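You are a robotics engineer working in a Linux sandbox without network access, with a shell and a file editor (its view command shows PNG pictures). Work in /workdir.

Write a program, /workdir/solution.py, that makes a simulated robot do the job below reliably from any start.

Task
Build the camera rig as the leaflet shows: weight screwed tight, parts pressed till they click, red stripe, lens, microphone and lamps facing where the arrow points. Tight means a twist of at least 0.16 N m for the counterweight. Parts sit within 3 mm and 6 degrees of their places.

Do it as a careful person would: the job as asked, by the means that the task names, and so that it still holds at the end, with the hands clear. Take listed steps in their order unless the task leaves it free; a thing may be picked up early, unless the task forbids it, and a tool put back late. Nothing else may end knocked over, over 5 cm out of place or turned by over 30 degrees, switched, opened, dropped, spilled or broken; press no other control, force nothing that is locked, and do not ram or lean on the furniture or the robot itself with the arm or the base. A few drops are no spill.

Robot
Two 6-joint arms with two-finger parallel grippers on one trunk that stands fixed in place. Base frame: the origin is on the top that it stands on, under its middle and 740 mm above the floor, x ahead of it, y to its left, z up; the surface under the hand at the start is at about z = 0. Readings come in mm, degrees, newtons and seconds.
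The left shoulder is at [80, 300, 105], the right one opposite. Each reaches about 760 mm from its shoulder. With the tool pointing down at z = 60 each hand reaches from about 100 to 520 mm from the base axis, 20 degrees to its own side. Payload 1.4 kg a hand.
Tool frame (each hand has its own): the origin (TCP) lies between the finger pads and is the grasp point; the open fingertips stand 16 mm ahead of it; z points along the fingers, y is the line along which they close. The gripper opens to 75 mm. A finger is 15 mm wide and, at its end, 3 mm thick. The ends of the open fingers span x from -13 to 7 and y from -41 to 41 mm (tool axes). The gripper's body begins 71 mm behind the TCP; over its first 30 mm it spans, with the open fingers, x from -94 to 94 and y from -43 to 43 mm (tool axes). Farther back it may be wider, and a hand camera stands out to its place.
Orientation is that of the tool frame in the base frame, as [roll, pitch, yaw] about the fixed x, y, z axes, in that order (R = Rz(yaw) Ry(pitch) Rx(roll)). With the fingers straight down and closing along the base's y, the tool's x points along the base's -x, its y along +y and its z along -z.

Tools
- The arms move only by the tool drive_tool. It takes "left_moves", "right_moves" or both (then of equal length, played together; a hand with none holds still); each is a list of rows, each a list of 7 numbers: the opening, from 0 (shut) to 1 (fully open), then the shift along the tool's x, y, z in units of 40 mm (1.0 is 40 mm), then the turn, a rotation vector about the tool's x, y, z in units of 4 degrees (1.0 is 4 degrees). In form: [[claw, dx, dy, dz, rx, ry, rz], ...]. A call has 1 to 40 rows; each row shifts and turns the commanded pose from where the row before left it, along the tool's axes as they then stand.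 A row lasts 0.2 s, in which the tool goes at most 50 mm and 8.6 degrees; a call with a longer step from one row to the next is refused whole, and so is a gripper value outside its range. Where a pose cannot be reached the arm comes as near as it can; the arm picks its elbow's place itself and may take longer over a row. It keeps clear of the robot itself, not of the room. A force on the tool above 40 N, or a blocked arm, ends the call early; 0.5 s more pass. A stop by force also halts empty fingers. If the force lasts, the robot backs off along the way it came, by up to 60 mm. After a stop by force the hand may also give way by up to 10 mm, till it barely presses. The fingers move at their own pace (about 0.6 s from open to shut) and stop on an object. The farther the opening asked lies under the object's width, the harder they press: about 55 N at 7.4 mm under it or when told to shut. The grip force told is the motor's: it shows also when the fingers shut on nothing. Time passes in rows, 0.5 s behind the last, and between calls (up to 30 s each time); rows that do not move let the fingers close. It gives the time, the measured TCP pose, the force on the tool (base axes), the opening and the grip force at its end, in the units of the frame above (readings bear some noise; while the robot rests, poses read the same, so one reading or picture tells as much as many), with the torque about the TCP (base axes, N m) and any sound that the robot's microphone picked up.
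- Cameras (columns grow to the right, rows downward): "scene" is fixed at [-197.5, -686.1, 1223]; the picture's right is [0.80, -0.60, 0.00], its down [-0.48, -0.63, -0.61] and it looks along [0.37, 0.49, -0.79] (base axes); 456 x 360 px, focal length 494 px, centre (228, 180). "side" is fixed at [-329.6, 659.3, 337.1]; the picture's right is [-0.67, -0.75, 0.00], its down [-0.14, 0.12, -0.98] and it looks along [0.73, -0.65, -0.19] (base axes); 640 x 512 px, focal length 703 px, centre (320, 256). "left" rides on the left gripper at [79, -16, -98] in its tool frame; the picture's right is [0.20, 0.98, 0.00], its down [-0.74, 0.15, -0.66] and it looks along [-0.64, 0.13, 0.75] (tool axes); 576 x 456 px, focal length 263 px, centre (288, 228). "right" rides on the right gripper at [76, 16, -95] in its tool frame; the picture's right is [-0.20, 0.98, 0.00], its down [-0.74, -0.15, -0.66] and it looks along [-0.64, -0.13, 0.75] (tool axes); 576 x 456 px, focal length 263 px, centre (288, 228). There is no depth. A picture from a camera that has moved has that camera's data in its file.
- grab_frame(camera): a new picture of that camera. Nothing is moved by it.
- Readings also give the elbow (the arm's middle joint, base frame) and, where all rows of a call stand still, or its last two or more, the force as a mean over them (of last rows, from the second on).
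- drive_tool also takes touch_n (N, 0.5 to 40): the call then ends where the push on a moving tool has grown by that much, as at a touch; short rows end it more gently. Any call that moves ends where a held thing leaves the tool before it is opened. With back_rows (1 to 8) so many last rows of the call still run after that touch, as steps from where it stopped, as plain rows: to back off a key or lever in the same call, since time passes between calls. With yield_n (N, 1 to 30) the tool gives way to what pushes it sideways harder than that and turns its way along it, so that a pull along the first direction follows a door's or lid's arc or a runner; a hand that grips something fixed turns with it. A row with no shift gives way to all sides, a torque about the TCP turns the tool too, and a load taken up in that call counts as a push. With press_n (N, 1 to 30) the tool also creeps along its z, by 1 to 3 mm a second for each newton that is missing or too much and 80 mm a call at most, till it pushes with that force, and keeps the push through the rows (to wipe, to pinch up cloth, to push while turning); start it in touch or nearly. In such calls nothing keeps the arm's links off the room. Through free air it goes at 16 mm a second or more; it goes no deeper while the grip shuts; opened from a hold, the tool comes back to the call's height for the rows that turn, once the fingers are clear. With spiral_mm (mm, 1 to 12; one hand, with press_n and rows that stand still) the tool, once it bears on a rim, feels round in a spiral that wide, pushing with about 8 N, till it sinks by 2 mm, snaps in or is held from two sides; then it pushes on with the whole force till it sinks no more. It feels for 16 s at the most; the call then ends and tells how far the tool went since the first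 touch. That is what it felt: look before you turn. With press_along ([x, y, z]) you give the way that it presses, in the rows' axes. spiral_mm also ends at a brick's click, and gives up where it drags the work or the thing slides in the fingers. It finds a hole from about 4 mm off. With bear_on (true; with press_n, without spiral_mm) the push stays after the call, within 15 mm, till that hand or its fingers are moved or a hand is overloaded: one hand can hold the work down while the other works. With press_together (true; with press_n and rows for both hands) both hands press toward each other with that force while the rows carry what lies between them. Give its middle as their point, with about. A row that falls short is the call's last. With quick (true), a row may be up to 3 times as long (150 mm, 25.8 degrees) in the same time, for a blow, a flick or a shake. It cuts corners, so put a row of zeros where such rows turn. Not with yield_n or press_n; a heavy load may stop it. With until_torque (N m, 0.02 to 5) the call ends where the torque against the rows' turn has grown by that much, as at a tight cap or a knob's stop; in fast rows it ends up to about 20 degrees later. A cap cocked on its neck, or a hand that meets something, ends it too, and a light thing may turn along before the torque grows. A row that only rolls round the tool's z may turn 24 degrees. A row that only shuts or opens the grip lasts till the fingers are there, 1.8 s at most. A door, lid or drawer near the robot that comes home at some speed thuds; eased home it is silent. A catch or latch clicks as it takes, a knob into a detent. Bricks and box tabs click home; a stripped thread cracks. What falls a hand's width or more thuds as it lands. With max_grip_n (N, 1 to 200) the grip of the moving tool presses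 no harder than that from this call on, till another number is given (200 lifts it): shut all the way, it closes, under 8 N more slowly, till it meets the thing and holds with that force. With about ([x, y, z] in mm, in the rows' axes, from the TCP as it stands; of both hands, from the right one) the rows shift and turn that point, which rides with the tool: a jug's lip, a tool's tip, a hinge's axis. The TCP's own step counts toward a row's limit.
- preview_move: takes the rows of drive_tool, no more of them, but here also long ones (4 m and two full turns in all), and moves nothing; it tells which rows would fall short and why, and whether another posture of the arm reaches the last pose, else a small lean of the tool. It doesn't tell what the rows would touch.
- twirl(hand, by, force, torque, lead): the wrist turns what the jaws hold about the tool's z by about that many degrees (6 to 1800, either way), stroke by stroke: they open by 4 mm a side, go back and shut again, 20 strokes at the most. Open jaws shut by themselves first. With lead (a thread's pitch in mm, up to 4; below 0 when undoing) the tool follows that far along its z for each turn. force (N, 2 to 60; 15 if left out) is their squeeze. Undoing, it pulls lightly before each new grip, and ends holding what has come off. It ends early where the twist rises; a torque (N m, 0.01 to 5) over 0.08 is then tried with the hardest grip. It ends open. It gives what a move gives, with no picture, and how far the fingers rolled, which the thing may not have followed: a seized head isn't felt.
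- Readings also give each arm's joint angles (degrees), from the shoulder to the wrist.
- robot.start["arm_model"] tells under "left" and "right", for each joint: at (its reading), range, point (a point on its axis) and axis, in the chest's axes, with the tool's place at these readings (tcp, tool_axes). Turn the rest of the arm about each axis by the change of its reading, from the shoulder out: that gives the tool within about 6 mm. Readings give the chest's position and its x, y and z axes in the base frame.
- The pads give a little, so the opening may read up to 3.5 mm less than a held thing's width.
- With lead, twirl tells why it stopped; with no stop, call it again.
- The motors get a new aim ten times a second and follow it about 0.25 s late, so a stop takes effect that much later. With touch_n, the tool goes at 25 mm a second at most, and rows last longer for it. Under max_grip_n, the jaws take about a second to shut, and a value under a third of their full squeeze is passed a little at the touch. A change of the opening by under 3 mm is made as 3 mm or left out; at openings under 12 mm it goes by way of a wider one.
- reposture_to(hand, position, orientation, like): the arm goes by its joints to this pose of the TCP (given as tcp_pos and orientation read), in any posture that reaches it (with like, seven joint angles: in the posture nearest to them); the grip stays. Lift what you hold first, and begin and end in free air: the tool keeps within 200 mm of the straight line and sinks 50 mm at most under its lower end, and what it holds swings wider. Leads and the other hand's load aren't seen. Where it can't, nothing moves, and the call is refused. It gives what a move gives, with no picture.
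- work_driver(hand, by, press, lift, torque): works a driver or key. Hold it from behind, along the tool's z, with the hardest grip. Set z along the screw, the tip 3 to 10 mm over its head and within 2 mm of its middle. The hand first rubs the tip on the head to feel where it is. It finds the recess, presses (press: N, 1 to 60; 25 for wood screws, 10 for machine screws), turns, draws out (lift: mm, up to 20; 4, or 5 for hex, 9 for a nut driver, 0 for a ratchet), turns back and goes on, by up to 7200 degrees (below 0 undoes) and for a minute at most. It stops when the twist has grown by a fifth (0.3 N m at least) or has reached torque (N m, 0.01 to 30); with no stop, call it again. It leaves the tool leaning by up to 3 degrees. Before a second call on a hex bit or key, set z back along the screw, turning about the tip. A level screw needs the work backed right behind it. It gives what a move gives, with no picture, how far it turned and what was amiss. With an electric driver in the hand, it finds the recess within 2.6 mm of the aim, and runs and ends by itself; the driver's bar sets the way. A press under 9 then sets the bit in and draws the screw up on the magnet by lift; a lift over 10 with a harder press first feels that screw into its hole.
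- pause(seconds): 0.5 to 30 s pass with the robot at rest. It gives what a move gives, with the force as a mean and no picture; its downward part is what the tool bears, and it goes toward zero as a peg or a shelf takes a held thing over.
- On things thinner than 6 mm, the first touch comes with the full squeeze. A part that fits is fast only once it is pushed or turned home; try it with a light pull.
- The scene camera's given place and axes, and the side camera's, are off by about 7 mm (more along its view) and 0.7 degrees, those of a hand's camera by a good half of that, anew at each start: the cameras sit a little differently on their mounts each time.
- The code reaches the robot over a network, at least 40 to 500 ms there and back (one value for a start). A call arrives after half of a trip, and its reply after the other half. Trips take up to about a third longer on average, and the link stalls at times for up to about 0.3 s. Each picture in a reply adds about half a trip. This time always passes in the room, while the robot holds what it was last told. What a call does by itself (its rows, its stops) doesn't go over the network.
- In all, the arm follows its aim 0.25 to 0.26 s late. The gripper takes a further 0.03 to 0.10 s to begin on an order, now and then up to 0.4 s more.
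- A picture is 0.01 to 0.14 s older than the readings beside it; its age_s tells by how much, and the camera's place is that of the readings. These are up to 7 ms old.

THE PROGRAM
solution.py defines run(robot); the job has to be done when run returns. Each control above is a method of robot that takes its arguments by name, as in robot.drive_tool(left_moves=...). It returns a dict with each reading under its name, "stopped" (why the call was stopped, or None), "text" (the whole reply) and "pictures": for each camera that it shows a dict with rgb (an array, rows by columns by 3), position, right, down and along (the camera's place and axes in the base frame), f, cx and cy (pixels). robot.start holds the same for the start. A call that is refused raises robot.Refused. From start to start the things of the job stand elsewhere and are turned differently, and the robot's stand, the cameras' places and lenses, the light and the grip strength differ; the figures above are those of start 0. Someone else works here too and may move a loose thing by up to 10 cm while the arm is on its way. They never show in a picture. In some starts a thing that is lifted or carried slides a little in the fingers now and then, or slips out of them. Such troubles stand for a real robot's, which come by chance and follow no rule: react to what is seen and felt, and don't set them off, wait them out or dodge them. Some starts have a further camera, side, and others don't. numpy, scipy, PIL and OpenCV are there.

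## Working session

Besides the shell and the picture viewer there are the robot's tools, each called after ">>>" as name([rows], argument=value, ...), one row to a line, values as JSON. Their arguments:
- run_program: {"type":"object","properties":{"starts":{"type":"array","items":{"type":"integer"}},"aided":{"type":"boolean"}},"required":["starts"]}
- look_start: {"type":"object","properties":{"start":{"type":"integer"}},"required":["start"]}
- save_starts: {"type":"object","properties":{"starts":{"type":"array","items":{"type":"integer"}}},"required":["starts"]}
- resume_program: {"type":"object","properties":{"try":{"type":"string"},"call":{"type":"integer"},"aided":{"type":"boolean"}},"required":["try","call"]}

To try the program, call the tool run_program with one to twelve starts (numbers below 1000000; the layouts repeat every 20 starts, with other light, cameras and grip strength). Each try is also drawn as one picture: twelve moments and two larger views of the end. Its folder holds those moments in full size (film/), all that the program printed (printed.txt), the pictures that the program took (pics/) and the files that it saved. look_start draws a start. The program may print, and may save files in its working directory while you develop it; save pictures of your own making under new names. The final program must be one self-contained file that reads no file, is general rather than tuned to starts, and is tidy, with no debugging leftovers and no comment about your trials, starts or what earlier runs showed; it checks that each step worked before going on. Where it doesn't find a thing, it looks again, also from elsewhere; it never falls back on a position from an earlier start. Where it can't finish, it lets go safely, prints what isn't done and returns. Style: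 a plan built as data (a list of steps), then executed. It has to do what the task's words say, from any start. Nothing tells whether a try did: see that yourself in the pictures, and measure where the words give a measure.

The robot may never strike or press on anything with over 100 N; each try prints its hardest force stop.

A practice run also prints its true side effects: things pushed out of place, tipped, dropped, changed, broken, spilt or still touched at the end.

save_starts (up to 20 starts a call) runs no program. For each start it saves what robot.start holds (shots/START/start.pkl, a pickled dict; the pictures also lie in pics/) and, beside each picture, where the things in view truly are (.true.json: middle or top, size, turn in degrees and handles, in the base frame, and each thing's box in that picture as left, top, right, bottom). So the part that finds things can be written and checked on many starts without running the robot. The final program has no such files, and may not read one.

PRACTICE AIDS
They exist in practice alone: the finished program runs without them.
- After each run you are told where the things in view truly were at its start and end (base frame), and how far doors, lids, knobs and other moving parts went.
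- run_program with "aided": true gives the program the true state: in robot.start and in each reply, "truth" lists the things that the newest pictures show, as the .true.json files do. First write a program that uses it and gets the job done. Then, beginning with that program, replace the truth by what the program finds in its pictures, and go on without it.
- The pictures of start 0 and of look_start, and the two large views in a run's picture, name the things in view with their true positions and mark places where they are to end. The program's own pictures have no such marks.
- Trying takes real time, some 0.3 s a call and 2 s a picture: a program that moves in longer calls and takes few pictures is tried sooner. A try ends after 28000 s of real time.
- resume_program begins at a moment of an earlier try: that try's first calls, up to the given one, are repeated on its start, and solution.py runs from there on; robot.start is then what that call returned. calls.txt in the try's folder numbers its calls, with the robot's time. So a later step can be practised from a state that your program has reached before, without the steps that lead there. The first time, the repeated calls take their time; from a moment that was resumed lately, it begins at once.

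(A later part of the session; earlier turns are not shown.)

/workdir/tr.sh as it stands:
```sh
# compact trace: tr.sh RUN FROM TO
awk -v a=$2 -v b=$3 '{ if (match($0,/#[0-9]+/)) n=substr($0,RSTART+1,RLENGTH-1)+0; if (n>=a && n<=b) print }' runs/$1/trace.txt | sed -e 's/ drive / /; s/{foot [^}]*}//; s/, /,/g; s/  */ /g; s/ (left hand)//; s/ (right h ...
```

View /workdir/runs/015_start2/film.png

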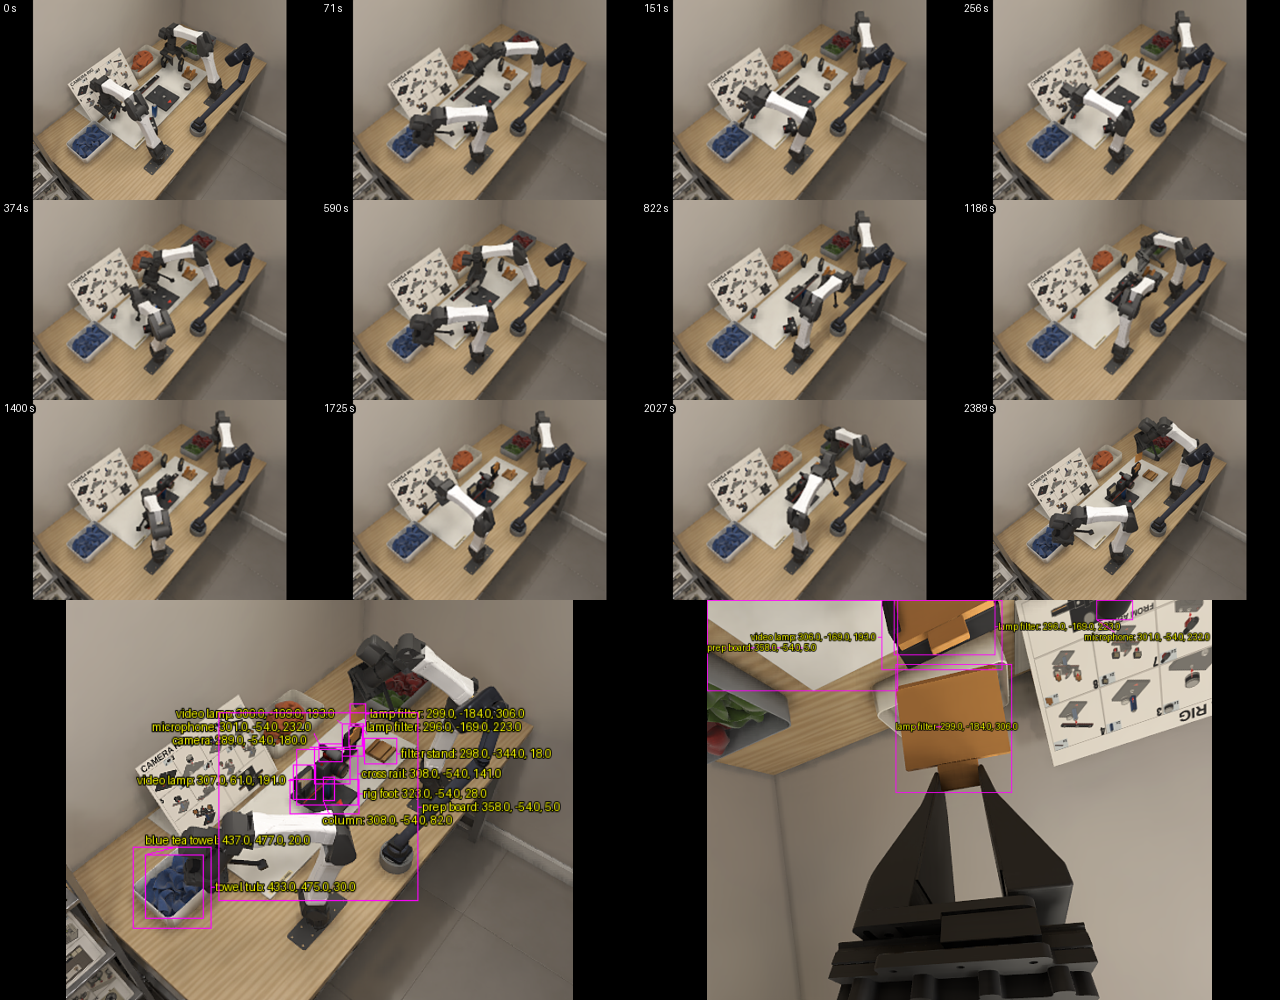

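```bash
cd /workdir && grep WORLD runs/015_start1/trace.txt | cut -c200-700; bash tr.sh 015_start1 38 43; echo; grep -v "^  #" runs/015_start2/trace.txt | grep -v -e CHECKPOINT -e TEST -e WORLD | sed 's/, /,/g; s/  */ /g' | cut -c1-170 | head -150
```

```text
, 31, 0, 0, 88] tub[434, 577, 31, 0, 0, -90] tub[662, -94, 31, 0, 0, -99] tub[525, -821, 31, 0, 0, -157] colu[269, 172, 65, 0, 0, -90] rail[458, 30, 30, 68, 1, -91] came[272, 263, 47, 0, 0, 16] lamp[392, -219, 58, 0, 0, 176] lamp[439, -300, 58, 0, 0, -86] micr[457, 320, 33, 0, 0, 24] weig[298, -137, 26, 0, 0, 39]
, 31, 0, 0, 88] tub[434, 577, 31, 0, 0, -90] tub[662, -94, 31, 0, 0, -99] tub[525, -821, 31, 0, 0, -157] colu[269, 171, 65, 0, 0, -90] rail[466, -27, 24, 0, 0, -90] came[271, 263, 47, 0, 0, 16] lamp[392, -220, 58, 0, 0, 176] lamp[439, -301, 58, 0, 0, -86] micr[457, 320, 33, 0, 0, 24] weig[298, -136, 26, 0, 0, -156]
 #38 r 20 [383.5,-346.2,223.0] F [-2.9,0.2,-1.2] o 0.0 
 #40 r 10 [230.2,-500.8,232.3] F [0.5,0.1,-0.6] o 0.0 
WORLD foot[319,30,27,0,0,-90] boar[354,30,5,0,0,90] stan[299,-260,18,0,0,-90] filt[274,-260,49,0,0,-90] filt[324,-260,49,0,0,-90] leaf[601,257,132,0,0,-90] tub[435,-542,31,0,0,88] tub[434,577,31,0,0,-90] tub[662,-94,31,0,0,-99] tu
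CHECKPOINT #40
STEP mount counterweight #40
 LEG take weight right grip 0 tilt 30 cost 2.4 last #40
 #41 r 21 [262.4,-124.3,82.1] F [0.2,-1.4,0.5] o 60.0 {weig 297 -137 26 y-16 t0} 
 #42 look r foot:89/0.59 boar:138/0.76 stan:104/0.70 filt:60/0.92 rail:109/0.31 lamp:144/1.00 weig:100/0.95
 #42 look r foot:89/0.59 boar:138/0.77 stan:105/0.70 filt:60/0.92 rail:108/0.30 lamp:144/1.00 weig:100/0.95
 CHECK weight moved [-0.3,-0.7,0.0,-0.0,-0.0,-0.3] est [297.6,-136.2,26.1,-0.0,-0.0,-156.1] true [297.0,-137.0,26.0] y -16.0 t 0
SETBACK #42 Setback('the rail is not where it was')
RECOVER #42 ['rail']
 #43 r 7 [266.0,-125.3,160.9] F [-3.1,-1.7,-3.2] o 60.0 {weig 297 -137 26 y-16 t0} 

STEP find parts #0
RECOVER #40 ['column']
STEP mount counterweight #72
 LEG take weight right grip 0 tilt 15 cost 2.6 last #72
 CHECK weight moved [-0.0,0.0,-0.0,-0.0,-0.0,-0.2] est [246.5,-234.4,26.2,-0.0,-0.0,-46.5] true [248.0,-234.0,26.0] y -117.0 t 0
 CHECK weight moved [0.1,-0.5,-0.2,-0.0,-0.0,0.0] est [245.0,-234.4,49.9,-0.6,0.3,-47.0] true [246.0,-235.0,50.0] y -117.0 t 0
 LEG line_up weight right grip 0 tilt 15 cost 1.3 last #79
SETBACK #80 Setback('the weight slipped out of the fingers')
RECOVER #80 ['weight']
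STEP mount counterweight #124
 LEG take weight right grip 0 tilt 15 cost 2.5 last #124
 CHECK weight moved [-0.2,0.1,-0.0,-0.0,0.0,-0.2] est [274.6,-252.6,26.4,-0.0,0.0,-58.3] true [276.0,-252.0,26.0] y -124.0 t 0
 CHECK weight moved [-0.1,0.2,-1.0,0.3,-0.1,-0.0] est [272.7,-251.8,47.6,-0.4,-0.0,-58.4] true [273.0,-252.0,48.0] y -124.0 t 1
 LEG line_up weight right grip 0 tilt 15 cost 1.3 last #131
 CHECK foot moved [0.0,-0.0,-0.0,0.0,-0.0,-0.0] est [320.9,-54.7,27.1,-0.1,0.2,-89.3] true [322.0,-54.0,28.0] y -89.0 t 0
 CHECK weight moved [0.2,-0.8,0.3,-0.8,-0.2,0.1] est [383.4,-56.3,83.8,-1.0,-0.1,-89.2] true [384.0,-56.0,84.0] y -155.0 t 1
 CHECK weight moved [0.1,-0.3,0.0,-0.1,-0.1,-0.0] est [382.7,-54.4,61.2,-0.6,0.1,-89.4] true [383.0,-54.0,61.0] y -155.0 t 0
 ENTERED [0.6,-0.6,2.8,0.2,-0.1,-0.0] of 8.0
 CHECK foot moved [0.1,-0.0,-0.0,0.0,-0.0,0.1] est [320.9,-54.8,27.1,-0.1,0.1,-89.2] true [322.0,-54.0,28.0] y -89.0 t 0
STEP tighten counterweight #146
 CHECK weight moved [-0.0,-0.0,0.0,0.6,0.0,0.0] est [382.6,-54.3,48.9,0.6,0.1,-89.3] true [384.0,-54.0,49.0] y -155.0 t 0
 CHECK foot moved [-0.4,0.2,0.1,-0.0,-0.0,0.0] est [320.9,-54.6,27.2,-0.1,0.1,-89.3] true [322.0,-54.0,28.0] y -89.0 t 0
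STEP press column #244
 LEG take column right grip 0 tilt 30 cost 1.6 last #244
 CHECK column moved [0.2,0.0,-0.0,-0.0,-0.0,-0.1] est [269.0,85.3,65.2,-0.0,-0.0,-0.9] true [270.0,85.0,65.0] y -89.0 t 0
 CHECK column moved [0.4,-2.0,-0.6,-0.8,-0.3,-0.6] est [268.4,85.1,87.5,-1.3,-0.1,-1.4] true [269.0,84.0,87.0] y -90.0 t 0
 LEG line_up column right grip 0 tilt 31 cost 0.9 last #251
 CHECK foot moved [-0.1,-0.0,-0.0,-0.0,0.0,-0.0] est [320.8,-54.6,27.2,-0.1,0.1,-89.3] true [322.0,-54.0,28.0] y -89.0 t 0
 CHECK column moved [0.0,-0.8,0.2,0.2,-0.0,-0.3] est [303.2,-54.5,125.8,0.0,0.2,-89.4] true [304.0,-54.0,125.0] y -178.0 t 1
 CHECK column moved [0.0,-0.2,0.0,0.2,-0.0,-0.4] est [306.1,-54.8,106.1,0.3,0.3,-90.1] true [307.0,-54.0,106.0] y -178.0 t 1
 ENTERED [0.6,0.2,11.7,-0.0,-0.1,0.1] of 18.3
 CHECK foot moved [-0.2,-0.1,0.0,0.0,0.0,-0.0] est [320.6,-54.3,27.2,-0.1,0.1,-89.3] true [322.0,-54.0,28.0] y -89.0 t 0
STEP press cross rail #278
 LEG take rail right grip 0 tilt 30 cost 3.1 last #278
 CHECK rail moved [0.0,-0.0,-0.0,0.0,-0.0,-0.0] est [467.9,-52.6,24.0,-0.2,-0.0,-89.3] true [469.0,-53.0,24.0] y -89.0 t 0
 CHECK rail moved [-0.8,-0.4,-0.5,-0.4,-0.7,-0.3] est [465.4,-50.7,44.5,-1.1,-1.0,-89.7] true [467.0,-54.0,44.0] y -89.0 t 1
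 LEG line_up rail right grip 0 tilt 31 cost 1.3 last #287
 CHECK foot moved [0.0,0.0,-0.0,0.0,-0.0,0.0] est [320.6,-54.3,27.2,-0.0,0.1,-89.3] true [322.0,-54.0,28.0] y -89.0 t 0
 CHECK rail moved [2.0,-0.3,-0.8,-0.4,0.5,0.3] est [303.6,-57.2,175.4,-0.2,0.3,-88.9] true [305.0,-58.0,175.0] y -89.0 t 1
 CHECK rail moved [0.3,-0.3,0.1,-0.4,0.0,0.0] est [306.8,-53.4,155.1,-0.4,-0.3,-89.0] true [309.0,-54.0,155.0] y -89.0 t 1
 ENTERED [-0.7,0.2,8.3,1.7,3.1,0.5] of 10.0
 CHECK rail moved [15.0,0.4,-6.1,0.1,-13.0,-0.6] est [300.7,-60.5,165.4,0.9,-9.2,-89.8] true [302.0,-49.0,174.0] y -89.0 t 15
SETBACK #324 Miss('the rail did not click')
STEP press cross rail #324
 LEG line_up rail right grip 0 tilt 43 cost 2.2 last #324
 CHECK foot moved [-0.1,0.0,-0.0,-0.0,0.0,0.0] est [320.6,-54.2,27.1,-0.0,0.1,-89.3] true [322.0,-54.0,28.0] y -89.0 t 0
 CHECK rail moved [-9.4,-0.0,10.7,0.5,-5.6,0.4] est [307.1,-40.6,184.6,-0.8,-6.7,-87.8] true [306.0,-42.0,185.0] y -88.0 t 7
 LEG line_up rail right grip 0 tilt 49 cost 2.3 last #330
 CHECK foot moved [-0.1,0.0,-0.0,-0.0,0.0,0.0] est [320.6,-54.1,27.1,-0.0,0.1,-89.2] true [322.0,-54.0,28.0] y -89.0 t 0
 CHECK rail moved [-0.6,0.0,-0.0,-0.2,-0.0,0.1] est [304.0,-52.5,176.2,-0.1,-0.4,-89.1] true [304.0,-54.0,176.0] y -89.0 t 1
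 CHECK rail moved [-0.2,-0.2,-0.1,-0.7,-0.0,0.0] est [306.8,-52.7,155.5,-1.1,-0.5,-89.2] true [307.0,-54.0,155.0] y -89.0 t 1
 ENTERED [0.0,-0.1,4.7,0.1,0.2,0.1] of 10.0
 CHECK foot moved [0.0,0.2,0.0,-0.0,0.0,0.0] est [320.9,-54.1,27.1,-0.1,0.1,-89.2] true [322.0,-54.0,28.0] y -89.0 t 0
STEP press camera #360
 LEG take camera left grip 1 tilt 30 cost 2.9 last #360
 CHECK camera moved [-0.0,0.1,0.0,0.0,0.0,-0.0] est [221.5,191.3,46.9,-0.0,0.1,145.0] true [223.0,190.0,47.0] y 145.0 t 0
 CHECK camera moved [0.5,2.5,0.0,0.4,-0.9,0.4] est [225.3,193.5,65.3,-1.6,-0.5,145.3] true [226.0,194.0,65.0] y 146.0 t 2
 LEG line_up camera left grip 1 tilt 30 cost 1.6 last #369
 CHECK foot moved [-0.1,-0.0,0.0,-0.0,0.0,-0.0] est [320.8,-54.0,27.1,-0.1,0.1,-89.2] true [322.0,-54.0,28.0] y -89.0 t 0
 CHECK camera moved [-2.1,-5.0,-4.3,-8.1,3.5,-0.5] est [281.5,-52.1,214.5,-12.1,1.8,-91.2] true [283.0,-53.0,214.0] y -91.0 t 13
 LEG line_up camera left grip 1 tilt 38 cost 0.9 last #374
 CHECK foot moved [0.0,0.0,0.0,-0.0,-0.0,0.0] est [320.9,-54.0,27.1,-0.1,0.1,-89.2] true [322.0,-54.0,28.0] y -89.0 t 0
 CHECK camera moved [-0.4,-0.2,-0.0,-0.2,0.8,0.0] est [284.9,-51.0,210.0,-1.0,1.5,-91.0] true [286.0,-51.0,210.0] y -91.0 t 3
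 CHECK camera moved [-0.1,0.0,0.0,-0.0,0.2,-0.0] est [286.0,-52.0,192.7,0.2,-0.1,-90.7] true [287.0,-53.0,193.0] y -90.0 t 1
 ENTERED [2.7,-0.1,0.3,7.7,-0.7,1.5] of 8.4
 CHECK camera moved [0.1,1.4,2.0,2.0,0.4,-0.4] est [271.9,-52.7,190.2,5.0,0.5,-89.9] true [273.0,-53.0,190.0] y -89.0 t 6
SETBACK #432 Miss('the camera did not click')
STEP press camera #432
 LEG line_up camera left grip 1 tilt 36 cost 2.4 last #432
 CHECK foot moved [-1.0,-0.2,0.0,-0.1,0.0,1.0] est [320.7,-52.9,27.2,-0.3,0.1,-88.2] true [321.0,-53.0,28.0] y -88.0 t 0
 CHECK camera moved [-0.2,0.2,0.0,0.1,0.4,-0.0] est [281.7,-52.1,213.9,-0.1,0.3,-90.8] true [282.0,-53.0,214.0] y -90.0 t 1
 CHECK camera moved [-0.1,-0.0,0.1,-0.1,0.2,-0.0] est [285.3,-51.0,191.2,-0.3,0.3,-89.4] true [286.0,-51.0,191.0] y -89.0 t 1
 CHECK camera moved [-0.0,-0.0,0.0,-0.0,0.1,-0.0] est [285.5,-52.0,192.3,-0.2,0.0,-89.4] true [286.0,-52.0,192.0] y -89.0 t 1
 ENTERED [2.3,1.8,1.6,4.7,-0.9,0.8] of 8.4
 CHECK camera moved [0.0,-0.0,0.0,-0.0,-0.0,-0.0] est [281.1,-53.8,202.0,3.5,-0.6,-89.0] true [282.0,-54.0,202.0] y -88.0 t 4
SETBACK #498 Miss('the camera did not click')
STEP press camera #498
 LEG line_up camera left grip 1 tilt 36 cost 3.9 last #498
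 CHECK foot moved [0.0,-0.0,-0.0,-0.0,-0.0,0.0] est [320.3,-52.9,27.3,-0.5,0.0,-88.1] true [321.0,-53.0,28.0] y -88.0 t 0
 CHECK camera moved [-0.1,0.0,0.1,0.1,0.1,-0.0] est [283.0,-50.7,215.7,0.5,0.1,-89.7] true [284.0,-51.0,216.0] y -89.0 t 2
 CHECK camera moved [-0.0,-0.0,0.1,0.0,0.0,0.0] est [284.5,-51.4,190.3,-0.6,0.2,-89.8] true [286.0,-52.0,190.0] y -89.0 t 1
 CHECK camera moved [-0.0,-0.0,0.0,0.0,0.0,0.0] est [285.2,-50.6,191.5,-0.1,0.2,-89.2] true [287.0,-51.0,191.0] y -89.0 t 1
 CHECK camera moved [-0.0,-0.0,0.0,-0.0,0.0,0.0] est [285.2,-51.2,193.2,0.0,-0.1,-89.6] true [287.0,-52.0,193.0] y -89.0 t 1
 ENTERED [2.0,2.7,4.1,6.7,-0.7,1.3] of 8.4
 CHECK camera moved [0.0,-0.1,0.0,-0.0,-0.0,-0.0] est [280.0,-53.9,200.5,5.5,-0.3,-88.7] true [282.0,-55.0,200.0] y -88.0 t 6
SETBACK #570 Miss('the camera did not click')
STEP press camera #570
 LEG line_up camera left grip 1 tilt 36 cost 5.4 last #570
 CHECK foot moved [0.0,0.0,0.0,-0.0,0.0,0.0] est [320.4,-52.9,27.3,-0.6,0.0,-88.0] true [322.0,-53.0,28.0] y -88.0 t 0
 CHECK camera moved [-0.0,0.0,0.0,0.0,0.0,0.0] est [282.3,-51.3,213.9,-0.0,-0.4,-89.2] true [284.0,-52.0,214.0] y -89.0 t 1
 CHECK camera moved [-0.0,-0.0,0.0,0.0,0.0,0.0] est [285.2,-51.0,191.4,-0.3,0.2,-89.6] true [287.0,-52.0,191.0] y -89.0 t 1
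 CHECK camera moved [-0.0,-0.0,0.0,0.0,0.0,0.0] est [285.1,-51.0,192.8,-0.3,0.2,-89.6] true [287.0,-52.0,192.0] y -89.0 t 1
 ENTERED [3.7,0.5,4.9,7.9,-0.5,0.5] of 8.4
 CHECK camera moved [-0.0,-0.0,0.0,0.0,0.0,0.0] est [278.5,-53.6,198.2,5.9,-0.2,-89.3] true [280.0,-55.0,198.0] y -88.0 t 8
SETBACK #641 Miss('the camera did not click')
STEP press camera #641
 LEG line_up camera left grip 1 tilt 36 cost 6.8 last #641
 CHECK foot moved [0.0,0.0,0.0,-0.0,-0.0,0.0] est [320.4,-53.0,27.4,-0.7,0.0,-88.0] true [322.0,-54.0,28.0] y -88.0 t 0
 CHECK camera moved [-0.0,0.0,0.0,0.0,-0.0,0.0] est [281.8,-50.5,216.3,-0.0,-0.2,-89.4] true [284.0,-52.0,217.0] y -89.0 t 2
 CHECK camera moved [-0.0,0.0,0.0,0.0,0.0,0.0] est [285.5,-51.8,192.2,-0.5,0.0,-89.6] true [288.0,-53.0,192.0] y -89.0 t 2
 ENTERED [-1.0,12.6,6.4,5.6,-1.5,-0.1] of 8.4
 CHECK camera moved [-4.0,5.6,26.5,29.4,0.3,4.7] est [280.8,-51.4,218.5,33.6,-3.2,-84.9] true [286.0,-53.0,219.0] y -83.0 t 37
SETBACK #693 Miss('the camera did not click')
STEP press camera #693
 LEG line_up camera left grip 1 tilt 8 cost 9.5 last #693
 CHECK foot moved [0.0,0.0,0.0,-0.0,-0.0,0.0] est [320.4,-53.1,27.4,-0.7,0.0,-87.9] true [323.0,-54.0,28.0] y -88.0 t 0
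 CHECK camera moved [0.3,2.9,-1.0,0.9,-0.0,0.2] est [286.2,-48.1,219.3,4.2,-6.3,-88.9] true [289.0,-49.0,220.0] y -89.0 t 7
 CHECK camera moved [-1.3,2.5,1.3,1.5,1.7,-0.0] est [286.2,-50.4,193.7,1.4,1.8,-89.4] true [288.0,-52.0,194.0] y -90.0 t 5
 CHECK camera moved [-0.6,-0.0,0.4,0.6,0.9,-0.2] est [284.3,-52.5,194.0,0.3,1.0,-89.6] true [286.0,-54.0,193.0] y -90.0 t 3
 ENTERED [2.0,2.5,-0.5,0.7,-1.2,-0.1] of 8.4
 CHECK foot moved [0.1,0.7,0.0,-0.0,-0.0,0.2] est [321.2,-53.1,27.5,-0.7,-0.0,-87.8] true [323.0,-54.0,28.0] y -88.0 t 0
STEP press microphone #727
 LEG take microphone left grip 0 tilt 45 cost 4.2 last #727
 CHECK microphone moved [67.8,30.5,2.0,1.3,0.2,-33.1] est [460.0,258.1,31.2,0.4,1.9,-69.7] true [468.0,249.0,33.0] y 26.0 t 0
 LEG take microphone left grip 0 tilt 45 cost 4.2 last #731
 CHECK microphone moved [2.4,-5.0,0.5,-3.1,0.2,76.4] est [463.6,250.9,31.7,-0.2,2.0,6.7] true [468.0,249.0,33.0] y 26.0 t 0
 LEG take microphone left grip 0 tilt 0 cost 5.6 #733
 CHECK microphone moved [-0.1,-2.7,0.4,-0.9,-0.1,18.9] est [465.7,249.0,32.1,-0.4,2.0,25.7] true [468.0,249.0,33.0] y 26.0 t 0
 LEG take microphone left grip 0 tilt 15 cost 5.7 #735
 CHECK microphone moved [1.3,0.0,-0.1,0.0,-0.5,0.2] est [466.7,249.5,31.9,-0.4,1.5,25.8] true [468.0,249.0,33.0] y 26.0 t 0
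 CHECK microphone moved [0.6,-1.0,-1.1,0.0,-0.6,0.1] est [466.5,249.3,54.1,-0.3,0.9,25.6] true [468.0,249.0,55.0] y 26.0 t 0
 LEG put_down microphone left grip 0 tilt 15 cost 4.9 #742
 CHECK microphone moved [0.1,-0.1,-0.2,0.1,-0.1,0.0] est [226.1,183.2,57.1,0.4,-0.0,-2.5] true [228.0,182.0,58.0] y -2.0 t 1
 CHECK microphone moved [-1.2,0.6,0.0,0.0,-0.0,0.5] est [225.7,181.7,32.4,0.0,-0.0,-2.2] true [227.0,180.0,33.0] y -2.0 t 0
 LEG take microphone right grip 0 tilt 45 cost 2.7 last #751
 CHECK microphone moved [-0.0,-0.2,0.0,-0.0,0.0,0.0] est [225.6,181.6,32.4,0.0,-0.0,-2.1] true [227.0,180.0,33.0] y -2.0 t 0
 CHECK microphone moved [-0.1,-1.5,-0.8,-0.4,-0.0,-0.0] est [224.6,179.4,54.4,-0.9,-0.0,-2.3] true [226.0,179.0,54.0] y -2.0 t 0
 LEG line_up microphone right grip 0 tilt 45 cost 1.6 last #762
 CHECK foot moved [0.0,0.1,-0.0,-0.0,0.0,0.0] est [321.2,-53.3,27.4,-0.6,0.0,-87.9] true [323.0,-54.0,28.0] y -88.0 t 0
 CHECK microphone moved [0.0,-0.7,0.2,0.3,0.2,-0.3] est [295.6,-55.2,267.3,-0.1,0.7,-89.5] true [297.0,-55.0,266.0] y -89.0 t 0
 CHECK microphone moved [0.0,0.1,-0.2,-0.0,0.1,-0.1] est [299.2,-54.3,243.6,-0.2,-0.4,-90.2] true [301.0,-54.0,242.0] y -89.0 t 1
 ENTERED [0.7,1.3,0.8,1.7,-0.4,-0.5] of 8.1
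 CHECK foot moved [0.2,0.4,-0.0,0.0,0.0,0.0] est [321.6,-53.5,27.4,-0.6,0.0,-87.8] true [323.0,-54.0,28.0] y -88.0 t 0
STEP press first lamp #784
 LEG take lamp right grip 3 tilt 30 cost 3.5 last #784
 CHECK lamp moved [-0.0,0.0,0.0,-0.0,0.0,0.0] est [386.2,-347.5,58.2,-0.0,-0.1,-71.0] true [388.0,-347.0,58.0] y -71.0 t 0
 CHECK lamp moved [-0.3,0.3,-0.4,0.2,0.2,0.0] est [385.8,-347.5,81.3,-0.2,0.3,-70.8] true [388.0,-347.0,81.0] y -71.0 t 0
 LEG line_up lamp right grip 3 tilt 30 cost 1.4 last #792
 CHECK foot moved [-0.2,-0.0,-0.0,0.0,0.0,0.0] est [321.7,-53.4,27.4,-0.6,0.1,-87.8] true [323.0,-54.0,28.0] y -88.0 t 0
 CHECK lamp moved [0.3,0.3,-0.1,0.0,-0.3,-0.1] est [307.3,-167.6,230.2,-0.5,-0.6,-89.2] true [309.0,-167.0,230.0] y -89.0 t 1
 CHECK lamp moved [-0.1,-0.2,-0.0,-0.1,0.0,0.1] est [307.9,-170.0,208.3,-0.4,-0.4,-89.4] true [310.0,-170.0,208.0] y -89.0 t 0
 ENTERED [0.4,0.4,6.4,0.4,0.1,-0.1] of 11.7
 CHECK foot moved [-0.1,-0.1,-0.0,0.0,0.0,0.1] est [321.5,-53.2,27.3,-0.6,0.1,-87.7] true [323.0,-54.0,28.0] y -88.0 t 0
STEP press second lamp #814
 LEG take lamp right grip 3 tilt 60 cost 4.3 last #814
 CHECK lamp moved [-0.0,-0.0,0.0,-0.0,0.0,0.0] est [505.1,-303.9,58.2,0.0,-0.1,-74.5] true [507.0,-303.0,58.0] y -74.0 t 0
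 CHECK lamp moved [0.6,1.8,-0.9,1.1,-0.5,0.4] est [502.6,-303.9,80.4,0.2,-0.1,-74.2] true [504.0,-302.0,80.0] y -74.0 t 0
 LEG line_up lamp right grip 3 tilt 59 cost 1.7 last #822
 CHECK foot moved [0.2,-0.1,0.0,-0.0,-0.0,-0.1] est [321.5,-53.4,27.3,-0.6,0.1,-87.8] true [323.0,-54.0,28.0] y -88.0 t 0
 CHECK lamp moved [0.0,1.5,-5.4,1.5,-0.1,-0.0] est [302.3,63.0,223.0,1.4,-0.4,-88.9] true [304.0,63.0,223.0] y -89.0 t 1
```

```bash
cd /workdir && grep -v "^  #" runs/015_start2/trace.txt | grep -v -e CHECKPOINT -e TEST -e WORLD | sed 's/, /,/g; s/  */ /g' | cut -c1-150 | sed -n '151,240p'
```

```text
 LEG line_up lamp right grip 3 tilt 58 cost 0.8 last #827
 CHECK foot moved [0.1,-0.0,-0.0,-0.0,-0.0,-0.0] est [321.5,-53.4,27.3,-0.6,0.1,-87.8] true [323.0,-54.0,28.0] y -88.0 t 0
 CHECK lamp moved [0.0,-0.1,0.1,-0.1,-0.0,0.0] est [305.4,60.1,231.3,-0.1,-0.2,-89.4] true [306.0,60.0,231.0] y -89.0 t 0
 CHECK lamp moved [-0.0,0.0,-0.0,-0.0,-0.0,-0.1] est [304.8,60.6,206.1,-0.3,-0.5,-89.4] true [306.0,60.0,206.0] y -90.0 t 1
 ENTERED [0.2,2.2,-2.8,1.0,-0.4,-1.8] of 11.7
 CHECK foot moved [-0.2,0.0,-0.0,-0.0,-0.0,-0.2] est [321.4,-53.2,27.3,-0.7,0.1,-88.0] true [323.0,-54.0,28.0] y -88.0 t 0
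STEP slide first filter #847
 LEG take filter right grip 1 tilt 45 cost 4.3 last #847
 CHECK filter moved [-0.0,-0.0,-0.0,-0.0,-0.0,-0.0] est [329.0,-344.9,49.2,0.2,-0.0,-89.4] true [331.0,-344.0,49.0] y -89.0 t 0
 CHECK filter moved [-0.3,1.2,-1.0,1.0,0.2,-0.7] est [329.3,-344.2,86.2,1.1,0.4,-90.2] true [331.0,-344.0,86.0] y -89.0 t 0
 LEG line_up filter right grip 1 tilt 44 cost 2.0 last #856
 CHECK foot moved [0.1,-0.0,-0.0,0.0,0.0,0.0] est [321.4,-53.3,27.3,-0.7,0.1,-88.0] true [323.0,-54.0,28.0] y -88.0 t 0
 CHECK filter moved [-0.0,-0.3,0.1,-0.1,-0.0,0.1] est [302.6,-167.8,301.6,2.2,1.4,-89.2] true [304.0,-168.0,301.0] y -89.0 t 2
 CHECK filter moved [-0.0,-0.2,0.0,0.0,0.0,0.2] est [299.5,-168.8,278.5,-0.9,0.1,-88.9] true [301.0,-168.0,278.0] y -88.0 t 2
 ENTERED [0.8,-0.0,37.6,0.2,-0.2,-0.1] of 44.0
 CHECK foot moved [0.1,0.0,-0.0,-0.0,-0.0,0.2] est [321.5,-53.4,27.3,-0.7,0.1,-87.7] true [323.0,-54.0,28.0] y -88.0 t 0
SETBACK #893 Setback('the first filter did not stay at its seat')
RECOVER #893 ['filter']
STEP slide first filter #934
 LEG take filter right grip 0 tilt 0 cost 6.7 #934
 CHECK filter moved [-0.0,-0.0,-0.0,-0.0,0.0,0.0] est [278.8,-345.4,49.2,0.1,-0.0,90.6] true [281.0,-345.0,49.0] y -89.0 t 0
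 CHECK filter moved [0.4,-0.6,1.8,-0.5,-1.4,0.4] est [277.0,-346.6,88.1,-0.2,-1.5,91.0] true [279.0,-345.0,85.0] y -89.0 t 0
 LEG put_down filter right grip 0 tilt 1 cost 6.0 #943
 LEG line_up filter right grip 0 tilt 1 cost 6.0 #943
 CHECK stand moved [-0.0,-0.0,0.0,0.0,0.0,0.0] est [303.8,-345.1,17.8,-0.1,-0.0,-89.4] true [305.0,-344.0,18.0] y -88.0 t 0
 CHECK filter moved [-0.2,-0.2,-0.5,0.0,1.2,0.3] est [329.5,-344.0,85.2,-0.1,1.4,-89.7] true [331.0,-344.0,84.0] y 90.0 t 1
 CHECK filter moved [0.2,0.1,0.5,0.2,0.1,-0.1] est [328.7,-344.5,65.9,0.0,0.7,-89.0] true [330.0,-344.0,63.0] y 91.0 t 1
 ENTERED [-1.6,-11.2,4.6,0.3,-4.5,0.0] of 12.0
 CHECK filter moved [-0.0,0.1,-0.0,0.1,0.1,0.0] est [316.9,-338.4,86.2,0.0,-4.6,-89.3] true [319.0,-338.0,83.0] y 91.0 t 5
SETBACK #967 Setback('the stand is not where it was')
RECOVER #967 ['stand']
STEP slide first filter #1005
 LEG put_down filter right grip 0 tilt 0 cost 8.4 #1005
 LEG line_up filter right grip 0 tilt 0 cost 8.4 #1005
 CHECK stand moved [0.1,-1.0,0.0,0.0,-0.0,-0.1] est [291.1,-344.3,17.8,-0.1,-0.0,-89.3] true [294.0,-344.0,18.0] y -89.0 t 0
 CHECK filter moved [-3.4,0.2,-1.5,0.0,3.7,-0.5] est [313.9,-345.0,83.3,0.0,3.3,-89.4] true [317.0,-344.0,83.0] y -89.0 t 3
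 CHECK filter moved [-0.2,-0.1,1.8,-0.0,-0.9,-0.1] est [314.0,-342.7,66.2,-0.2,-0.5,-89.6] true [317.0,-343.0,64.0] y -89.0 t 0
 ENTERED [0.8,0.6,6.3,0.2,-0.3,-0.0] of 12.0
 CHECK filter moved [0.1,-0.1,0.1,0.4,0.3,0.2] est [315.6,-344.0,48.8,0.3,0.3,-89.0] true [318.0,-345.0,49.0] y -89.0 t 0
 LEG take filter right grip 1 tilt 38 cost 4.9 last #1028
 CHECK filter moved [0.4,-0.1,0.0,-0.1,-0.2,0.1] est [315.6,-344.4,48.9,0.2,0.1,-88.9] true [318.0,-345.0,49.0] y -89.0 t 0
 CHECK filter moved [-0.1,1.3,-0.4,1.2,0.0,-0.2] est [316.3,-343.9,86.7,1.3,0.4,-88.7] true [318.0,-344.0,86.0] y -88.0 t 1
 LEG put_down filter right grip 1 tilt 37 cost 6.9 #1038
 LEG line_up filter right grip 1 tilt 37 cost 6.9 #1038
 CHECK stand moved [-0.0,-0.0,-0.0,0.0,-0.0,0.1] est [290.8,-344.1,17.9,-0.1,-0.1,-89.0] true [293.0,-344.0,18.0] y -89.0 t 0
 CHECK filter moved [0.1,-0.2,0.0,-0.3,-0.1,0.0] est [316.0,-344.4,86.6,-0.3,-0.2,-89.4] true [318.0,-345.0,86.0] y -89.0 t 1
 CHECK filter moved [-0.3,-0.9,2.7,-1.3,0.2,0.0] est [314.6,-342.9,67.2,-1.5,0.0,-88.9] true [317.0,-343.0,64.0] y -89.0 t 1
 ENTERED [0.1,-0.6,5.2,0.0,0.2,-0.1] of 12.0
 CHECK filter moved [0.5,5.2,0.1,0.2,-0.0,0.3] est [320.9,-344.0,48.8,0.1,-0.1,-88.7] true [323.0,-344.0,49.0] y -89.0 t 0
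 LEG take filter right grip 1 tilt 45 cost 4.7 last #1061
 CHECK filter moved [0.1,-0.2,0.1,-0.1,-0.0,-0.1] est [320.7,-344.1,48.9,0.0,-0.1,-88.8] true [323.0,-344.0,49.0] y -89.0 t 0
 CHECK filter moved [-0.0,2.0,-0.6,1.6,-0.0,-0.1] est [321.2,-345.2,85.5,1.6,0.2,-89.1] true [323.0,-345.0,85.0] y -89.0 t 0
 LEG line_up filter right grip 1 tilt 43 cost 1.9 last #1071
 CHECK foot moved [0.0,-0.0,0.0,-0.0,-0.0,-0.0] est [321.5,-53.4,27.1,-0.5,0.1,-87.8] true [323.0,-54.0,28.0] y -88.0 t 0
 CHECK filter moved [-0.1,-0.5,0.0,-0.4,0.0,-0.0] est [303.2,-167.1,303.1,2.5,2.1,-89.5] true [305.0,-168.0,302.0] y -89.0 t 2
 CHECK filter moved [-0.0,-0.1,-0.2,-0.4,0.0,0.2] est [302.5,-166.5,279.9,-0.4,-0.2,-89.2] true [304.0,-167.0,279.0] y -89.0 t 1
 ENTERED [1.2,1.5,48.1,0.3,0.3,-0.4] of 44.0
 CHECK filter moved [0.1,0.0,0.0,0.2,-0.1,0.0] est [294.5,-173.0,283.5,-2.4,-1.0,-88.9] true [296.0,-174.0,283.0] y -89.0 t 4
SETBACK #1099 Miss('the filter did not go into its slot')
STEP slide first filter #1099
 LEG line_up filter right grip 1 tilt 44 cost 3.0 last #1099
 CHECK foot moved [0.0,0.0,0.0,-0.0,0.0,0.0] est [321.5,-53.4,27.1,-0.5,0.1,-87.8] true [323.0,-54.0,28.0] y -88.0 t 0
 CHECK filter moved [0.0,0.1,-0.0,0.2,-0.0,0.0] est [291.9,-170.4,294.0,-0.5,0.7,-88.2] true [292.0,-172.0,294.0] y -88.0 t 2
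 CHECK filter moved [0.0,0.0,-0.0,0.0,-0.0,-0.1] est [308.8,-168.0,294.3,3.3,0.6,-89.8] true [311.0,-170.0,292.0] y -90.0 t 2
 CHECK filter moved [0.0,-0.2,-0.0,-0.1,-0.0,0.0] est [300.7,-167.2,274.3,-1.4,-0.4,-89.3] true [301.0,-169.0,274.0] y -89.0 t 3
 CHECK filter moved [0.0,-0.1,-0.0,-0.1,-0.0,0.0] est [295.3,-169.3,276.2,-2.1,-0.5,-88.7] true [296.0,-170.0,276.0] y -88.0 t 3
 LEG line_up filter right grip 1 tilt 44 cost 2.9 last #1119
 CHECK foot moved [0.0,0.0,0.0,-0.0,-0.0,0.0] est [321.5,-53.4,27.1,-0.5,0.1,-87.8] true [323.0,-54.0,28.0] y -88.0 t 0
 CHECK filter moved [0.0,0.1,-0.0,0.1,-0.0,-0.0] est [291.3,-171.7,295.0,-0.5,0.5,-88.4] true [292.0,-173.0,295.0] y -88.0 t 2
 CHECK filter moved [-0.0,-0.0,-0.0,-0.0,0.0,0.0] est [310.9,-166.7,281.5,2.2,0.2,-89.6] true [312.0,-170.0,292.0] y -90.0 t 3
 CHECK filter moved [-0.0,-0.0,-0.0,-0.0,0.0,0.0] est [305.1,-167.2,278.9,-0.1,0.7,-89.4] true [307.0,-170.0,291.0] y -89.0 t 1
 CHECK filter moved [0.0,0.0,-0.0,0.0,-0.0,-0.0] est [291.1,-171.8,283.2,-1.7,-0.8,-89.0] true [293.0,-172.0,282.0] y -89.0 t 3
 LEG line_up filter right grip 1 tilt 44 cost 3.0 last #1139
 CHECK foot moved [0.0,0.0,0.0,-0.0,-0.0,0.0] est [321.5,-53.4,27.1,-0.5,0.1,-87.8] true [323.0,-54.0,28.0] y -88.0 t 0
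 CHECK filter moved [0.0,0.1,-0.0,0.1,-0.0,-0.0] est [293.6,-169.6,295.2,0.3,1.0,-88.6] true [295.0,-170.0,295.0] y -88.0 t 1
 CHECK filter moved [0.0,0.0,-0.0,0.0,-0.0,-0.0] est [301.1,-168.6,279.1,-0.1,-0.3,-89.2] true [303.0,-169.0,278.0] y -89.0 t 1
 ENTERED [0.4,-0.0,48.5,-0.4,0.7,2.0] of 44.0
 CHECK filter moved [0.0,0.0,0.0,0.0,-0.0,-0.0] est [294.6,-171.2,284.3,-3.3,-0.0,-87.6] true [296.0,-172.0,284.0] y -87.0 t 4
SETBACK #1166 Miss('the filter did not go into its slot')
STEP slide first filter #1166
 LEG line_up filter right grip 1 tilt 44 cost 4.5 last #1166
 CHECK foot moved [0.0,0.0,-0.0,-0.0,0.0,0.0] est [321.5,-53.4,27.1,-0.5,0.1,-87.8] true [323.0,-54.0,28.0] y -88.0 t 0
 CHECK filter moved [0.0,0.0,-0.0,0.0,-0.0,-0.0] est [291.0,-167.9,293.5,-0.9,1.3,-88.0] true [291.0,-169.0,294.0] y -87.0 t 2
 CHECK filter moved [-0.0,-0.0,-0.0,0.0,0.0,0.0] est [309.9,-167.2,282.8,2.6,0.6,-89.2] true [310.0,-169.0,292.0] y -89.0 t 3
 CHECK filter moved [-0.0,-0.0,0.0,0.0,0.0,0.0] est [305.1,-166.9,278.4,0.6,0.5,-89.1] true [307.0,-169.0,291.0] y -89.0 t 2
 CHECK filter moved [-0.1,-1.9,-0.8,-3.3,0.1,0.0] est [292.8,-168.3,266.7,-6.0,-0.3,-89.2] true [295.0,-172.0,276.0] y -89.0 t 4
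 LEG line_up filter right grip 1 tilt 47 cost 4.2 last #1186
SETBACK #1190 Setback('the right arm did not get where it was sent')
RECOVER #1190 []
SETBACK #1193 Setback('the right arm did not get where it was sent')
```

```bash
cd /workdir && bash tr.sh 015_start2 293 360 170 | grep -v -e look -e CHECK
```

```text
 #293 r 6 [311.0,-54.2,166.8] F [0.3,0.0,-0.8] o 29.4 {rail 308 -55 154 y-89 t1} 
 #294 r 1 [310.9,-52.7,167.5] F [-4.3,-4.2,-5.7] o 29.4 {rail 308 -54 155 y-89 t1} 
 #297 r 1 [309.9,-53.2,164.0] F [-2.3,-3.4,-5.6] o 29.4 {rail 307 -55 151 y-89 t1} 
 #298 r 1 [309.2,-50.8,166.6] F [-2.0,-2.3,-3.0] o 29.4 {rail 307 -52 154 y-89 t1} 
 #299 r 7 [308.6,-50.3,163.0] F [0.6,-2.0,10.5] o 29.4 {rail 306 -52 151 y-89 t2} 
 #300 r 1 [308.7,-50.0,163.2] F [-1.7,-3.0,4.2] o 29.4 {rail 306 -52 151 y-89 t1} 
 #301 r 6 {'press_n': 8,'spiral_mm': 4} [308.6,-51.5,162.0] F [-0.23,-0.99,8.62] o 29.4 M [-0.15,0.13,0.07] the right tool went since the first touch: [-0.2,-0.7,-0.4] {r
 #302 r 1 [309.0,-51.7,162.3] F [-1.6,-1.6,4.4] o 29.4 {rail 306 -51 151 y-88 t3} 
 ENTERED [-0.7,0.2,8.3,1.7,3.1,0.5] of 10.0
 #303 r 2 [308.6,-51.6,162.2] F [1.5,1.0,11.8] o 29.4 {rail 306 -51 151 y-88 t3} 
 #304 r 2 [308.7,-51.8,161.9] F [0.4,-0.2,13.0] o 29.4 {rail 306 -51 151 y-88 t3} 
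 #305 r 2 [308.3,-51.5,161.3] F [0.1,0.0,15.6] o 29.4 {rail 306 -51 151 y-88 t3} 
 #306 r 2 [308.8,-51.6,160.8] F [-2.2,-1.9,15.5] o 29.4 {rail 306 -51 151 y-88 t4} 
 #307 r 2 [308.5,-50.7,159.9] F [-1.1,-2.1,16.6] o 29.4 {rail 306 -50 150 y-88 t6} 
 #308 r 2 [308.5,-50.6,159.5] F [0.3,-0.7,19.7] o 29.4 {rail 306 -50 150 y-88 t6} 
 #309 r 2 [307.9,-49.8,157.6] F [-1.0,-1.8,17.7] o 29.4 {rail 306 -48 149 y-89 t11} 
 #310 r 2 [308.6,-49.4,156.7] F [-1.6,-2.9,19.6] o 29.4 {rail 306 -48 149 y-89 t14} 
 #311 r 2 [309.5,-50.1,154.8] F [-1.2,0.2,18.7] o 29.4 {rail 306 -47 148 y-89 t15} 
 #312 r 2 [308.9,-50.2,153.3] F [-0.8,-0.4,20.9] o 29.4 {rail 306 -47 148 y-89 t15} 
 #313 r 2 [308.7,-50.2,152.0] F [-0.8,-0.9,21.6] o 29.4 {rail 306 -47 148 y-89 t15} 
 #314 r 2 [308.3,-50.4,150.7] F [-2.1,-1.5,22.1] o 29.4 {rail 306 -47 148 y-89 t15} 
 #315 r 2 [308.2,-50.5,150.5] F [-1.5,-1.8,26.0] o 29.4 {rail 306 -47 149 y-89 t15} 
 #316 r 2 [307.4,-50.3,150.0] F [-3.2,-1.5,24.7] o 29.4 {rail 306 -47 148 y-89 t15} 
 #317 r 2 [307.4,-50.7,149.7] F [-3.0,-2.6,28.6] o 29.4 {rail 306 -46 149 y-89 t14} 
 #318 r 2 [306.8,-49.5,149.4] F [-1.0,-1.6,34.7] o 29.4 {rail 306 -46 149 y-89 t14} 
 #319 r 2 [307.3,-50.2,149.1] F [-3.7,-3.0,30.7] o 29.4 {rail 306 -46 149 y-89 t14} 
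 #320 r 2 [307.1,-49.9,148.8] F [-2.0,-2.1,36.9] o 29.4 {rail 306 -46 149 y-89 t14} 
 #321 r 2 [308.1,-43.5,157.6] F [-2.9,-4.0,12.7] o 29.4 stops so far: 1,the hardest at 41 N | STOP 2: the force on the tool passed its limit at 41 N (the readings are fro
 #322 r 2 [308.2,-44.4,159.0] F [-2.5,-1.6,-1.1] o 29.4 stops so far: 1,the hardest at 41 N {rail 306 -44 149 y-89 t14} 
 #323 r 4 [304.5,-49.7,184.7] F [-2.3,-2.1,-4.4] o 29.4 stops so far: 1,the hardest at 41 N {rail 302 -49 174 y-89 t15} 
SETBACK #324 Miss('the rail did not click')
STEP press cross rail #324
 LEG line_up rail right grip 0 tilt 43 cost 2.2 last #324
 #325 l 40 [233.4,501.0,235.6] F [2.4,1.9,3.0] o 0.0 stops so far: 1,the hardest at 41 N {rail 302 -49 174 y-89 t15} 
 #326 r 4 [309.7,-45.1,194.5] F [-0.2,0.2,-2.2] o 29.4 stops so far: 1,the hardest at 41 N {rail 306 -42 185 y-88 t7} 
 #327 l 40 [100.9,-44.9,332.6] F [0.6,-2.3,3.0] o 0.0 stops so far: 1,the hardest at 41 N {rail 306 -42 185 y-88 t7} 
 #328 l 9 [187.7,-47.3,206.5] F [-0.1,-1.4,1.4] o 0.0 stops so far: 1,the hardest at 41 N {rail 306 -42 185 y-88 t7} 
 LEG line_up rail right grip 0 tilt 49 cost 2.3 last #330
 #331 l 40 [232.8,501.0,235.9] F [0.1,-0.9,-1.8] o 0.0 stops so far: 1,the hardest at 41 N {rail 306 -42 185 y-88 t7} 
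 #332 r 3 [308.0,-57.4,184.9] F [1.5,2.2,0.0] o 29.4 stops so far: 1,the hardest at 41 N {rail 304 -54 176 y-89 t1} 
 #333 l 40 [101.0,-44.0,333.8] F [0.1,3.4,-4.3] o 0.0 stops so far: 1,the hardest at 41 N {rail 304 -54 176 y-89 t1} 
 #334 l 9 [189.0,-47.1,207.9] F [-0.5,-2.0,2.4] o 0.0 stops so far: 1,the hardest at 41 N {rail 304 -54 176 y-89 t1} 
 #337 r 6 [310.6,-58.0,164.3] F [2.3,1.1,-3.0] o 29.4 stops so far: 1,the hardest at 41 N {rail 307 -55 155 y-89 t1} 
 #338 r 1 [310.4,-57.1,164.5] F [4.8,2.0,0.5] o 29.4 stops so far: 1,the hardest at 41 N {rail 307 -54 155 y-89 t1} 
 #341 r 1 [309.9,-58.3,160.5] F [0.6,0.5,-1.0] o 29.4 stops so far: 1,the hardest at 41 N {rail 306 -55 151 y-89 t1} 
 #342 r 1 [309.2,-57.6,161.1] F [0.2,0.4,-3.0] o 29.4 stops so far: 1,the hardest at 41 N {rail 306 -55 152 y-90 t0} 
 #343 r 1 [310.0,-57.0,162.0] F [-0.3,0.9,-2.2] o 29.4 stops so far: 1,the hardest at 41 N {rail 307 -55 153 y-90 t0} 
 #344 r 6 [309.5,-57.1,155.5] F [0.7,0.2,-0.6] o 29.4 stops so far: 1,the hardest at 41 N {rail 307 -54 147 y-90 t1} 
 ENTERED [0.0,-0.1,4.7,0.1,0.2,0.1] of 10.0
 #345 r 2 [309.2,-56.7,153.6] F [1.6,-0.1,-0.1] o 29.4 stops so far: 1,the hardest at 41 N {rail 307 -54 145 y-90 t1} 
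 #346 r 2 [309.4,-56.6,152.1] F [1.6,0.0,0.3] o 29.4 stops so far: 1,the hardest at 41 N {rail 307 -54 143 y-90 t1} 
 #347 r 2 [309.1,-56.1,151.3] F [3.7,-0.9,3.8] o 29.4 stops so far: 1,the hardest at 41 N {rail 307 -54 143 y-90 t0} 
 #348 r 2 [309.0,-56.1,151.0] F [4.0,-1.7,6.9] o 29.4 stops so far: 1,the hardest at 41 N {rail 307 -54 143 y-90 t0} 
 #349 r 2 [308.7,-56.3,150.5] F [1.2,-1.9,10.4] o 29.4 stops so far: 1,the hardest at 41 N {rail 307 -54 142 y-90 t0} 
 #350 r 2 [308.7,-56.4,150.2] F [3.7,-4.3,12.1] o 29.4 stops so far: 1,the hardest at 41 N {rail 307 -54 142 y-90 t0} 
 #351 r 2 [308.6,-56.4,150.0] F [1.0,-7.4,12.2] o 29.4 stops so far: 1,the hardest at 41 N {rail 307 -54 142 y-90 t1} 
 #352 r 2 [308.8,-56.4,149.5] F [1.7,-5.1,13.7] o 29.4 stops so far: 1,the hardest at 41 N {rail 307 -54 142 y-90 t0} 
 #353 r 2 [308.6,-56.7,149.2] F [2.7,-7.1,18.3] o 29.4 stops so far: 1,the hardest at 41 N {rail 307 -54 142 y-91 t1} 
 #354 r 2 [308.2,-56.6,148.7] F [1.5,-8.0,15.9] o 29.4 heard: snap | stops so far: 1,the hardest at 41 N {rail 307 -54 142 y-91 t1} 
 #355 r 4 [309.6,-56.2,150.2] F [-3.7,-1.5,-4.3] o 29.4 stops so far: 1,the hardest at 41 N {rail 307 -54 141 y-90 t0} 
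 #356 r 1 [310.4,-55.3,151.3] F [0.09,-0.24,-0.71] o 43.5 stops so far: 1,the hardest at 41 N {rail 307 -54 141 y-91 t0} 
 #357 r 3 [310.7,-69.5,164.5] F [-1.2,0.1,-2.6] o 43.5 stops so far: 1,the hardest at 41 N {rail 307 -54 141 y-91 t0} 
 #358 r 3 [308.4,-98.3,184.7] F [-1.6,0.7,-2.3] o 43.5 stops so far: 1,the hardest at 41 N {rail 307 -54 141 y-91 t0} 
STEP press camera #360
 LEG take camera left grip 1 tilt 30 cost 2.9 last #360
```

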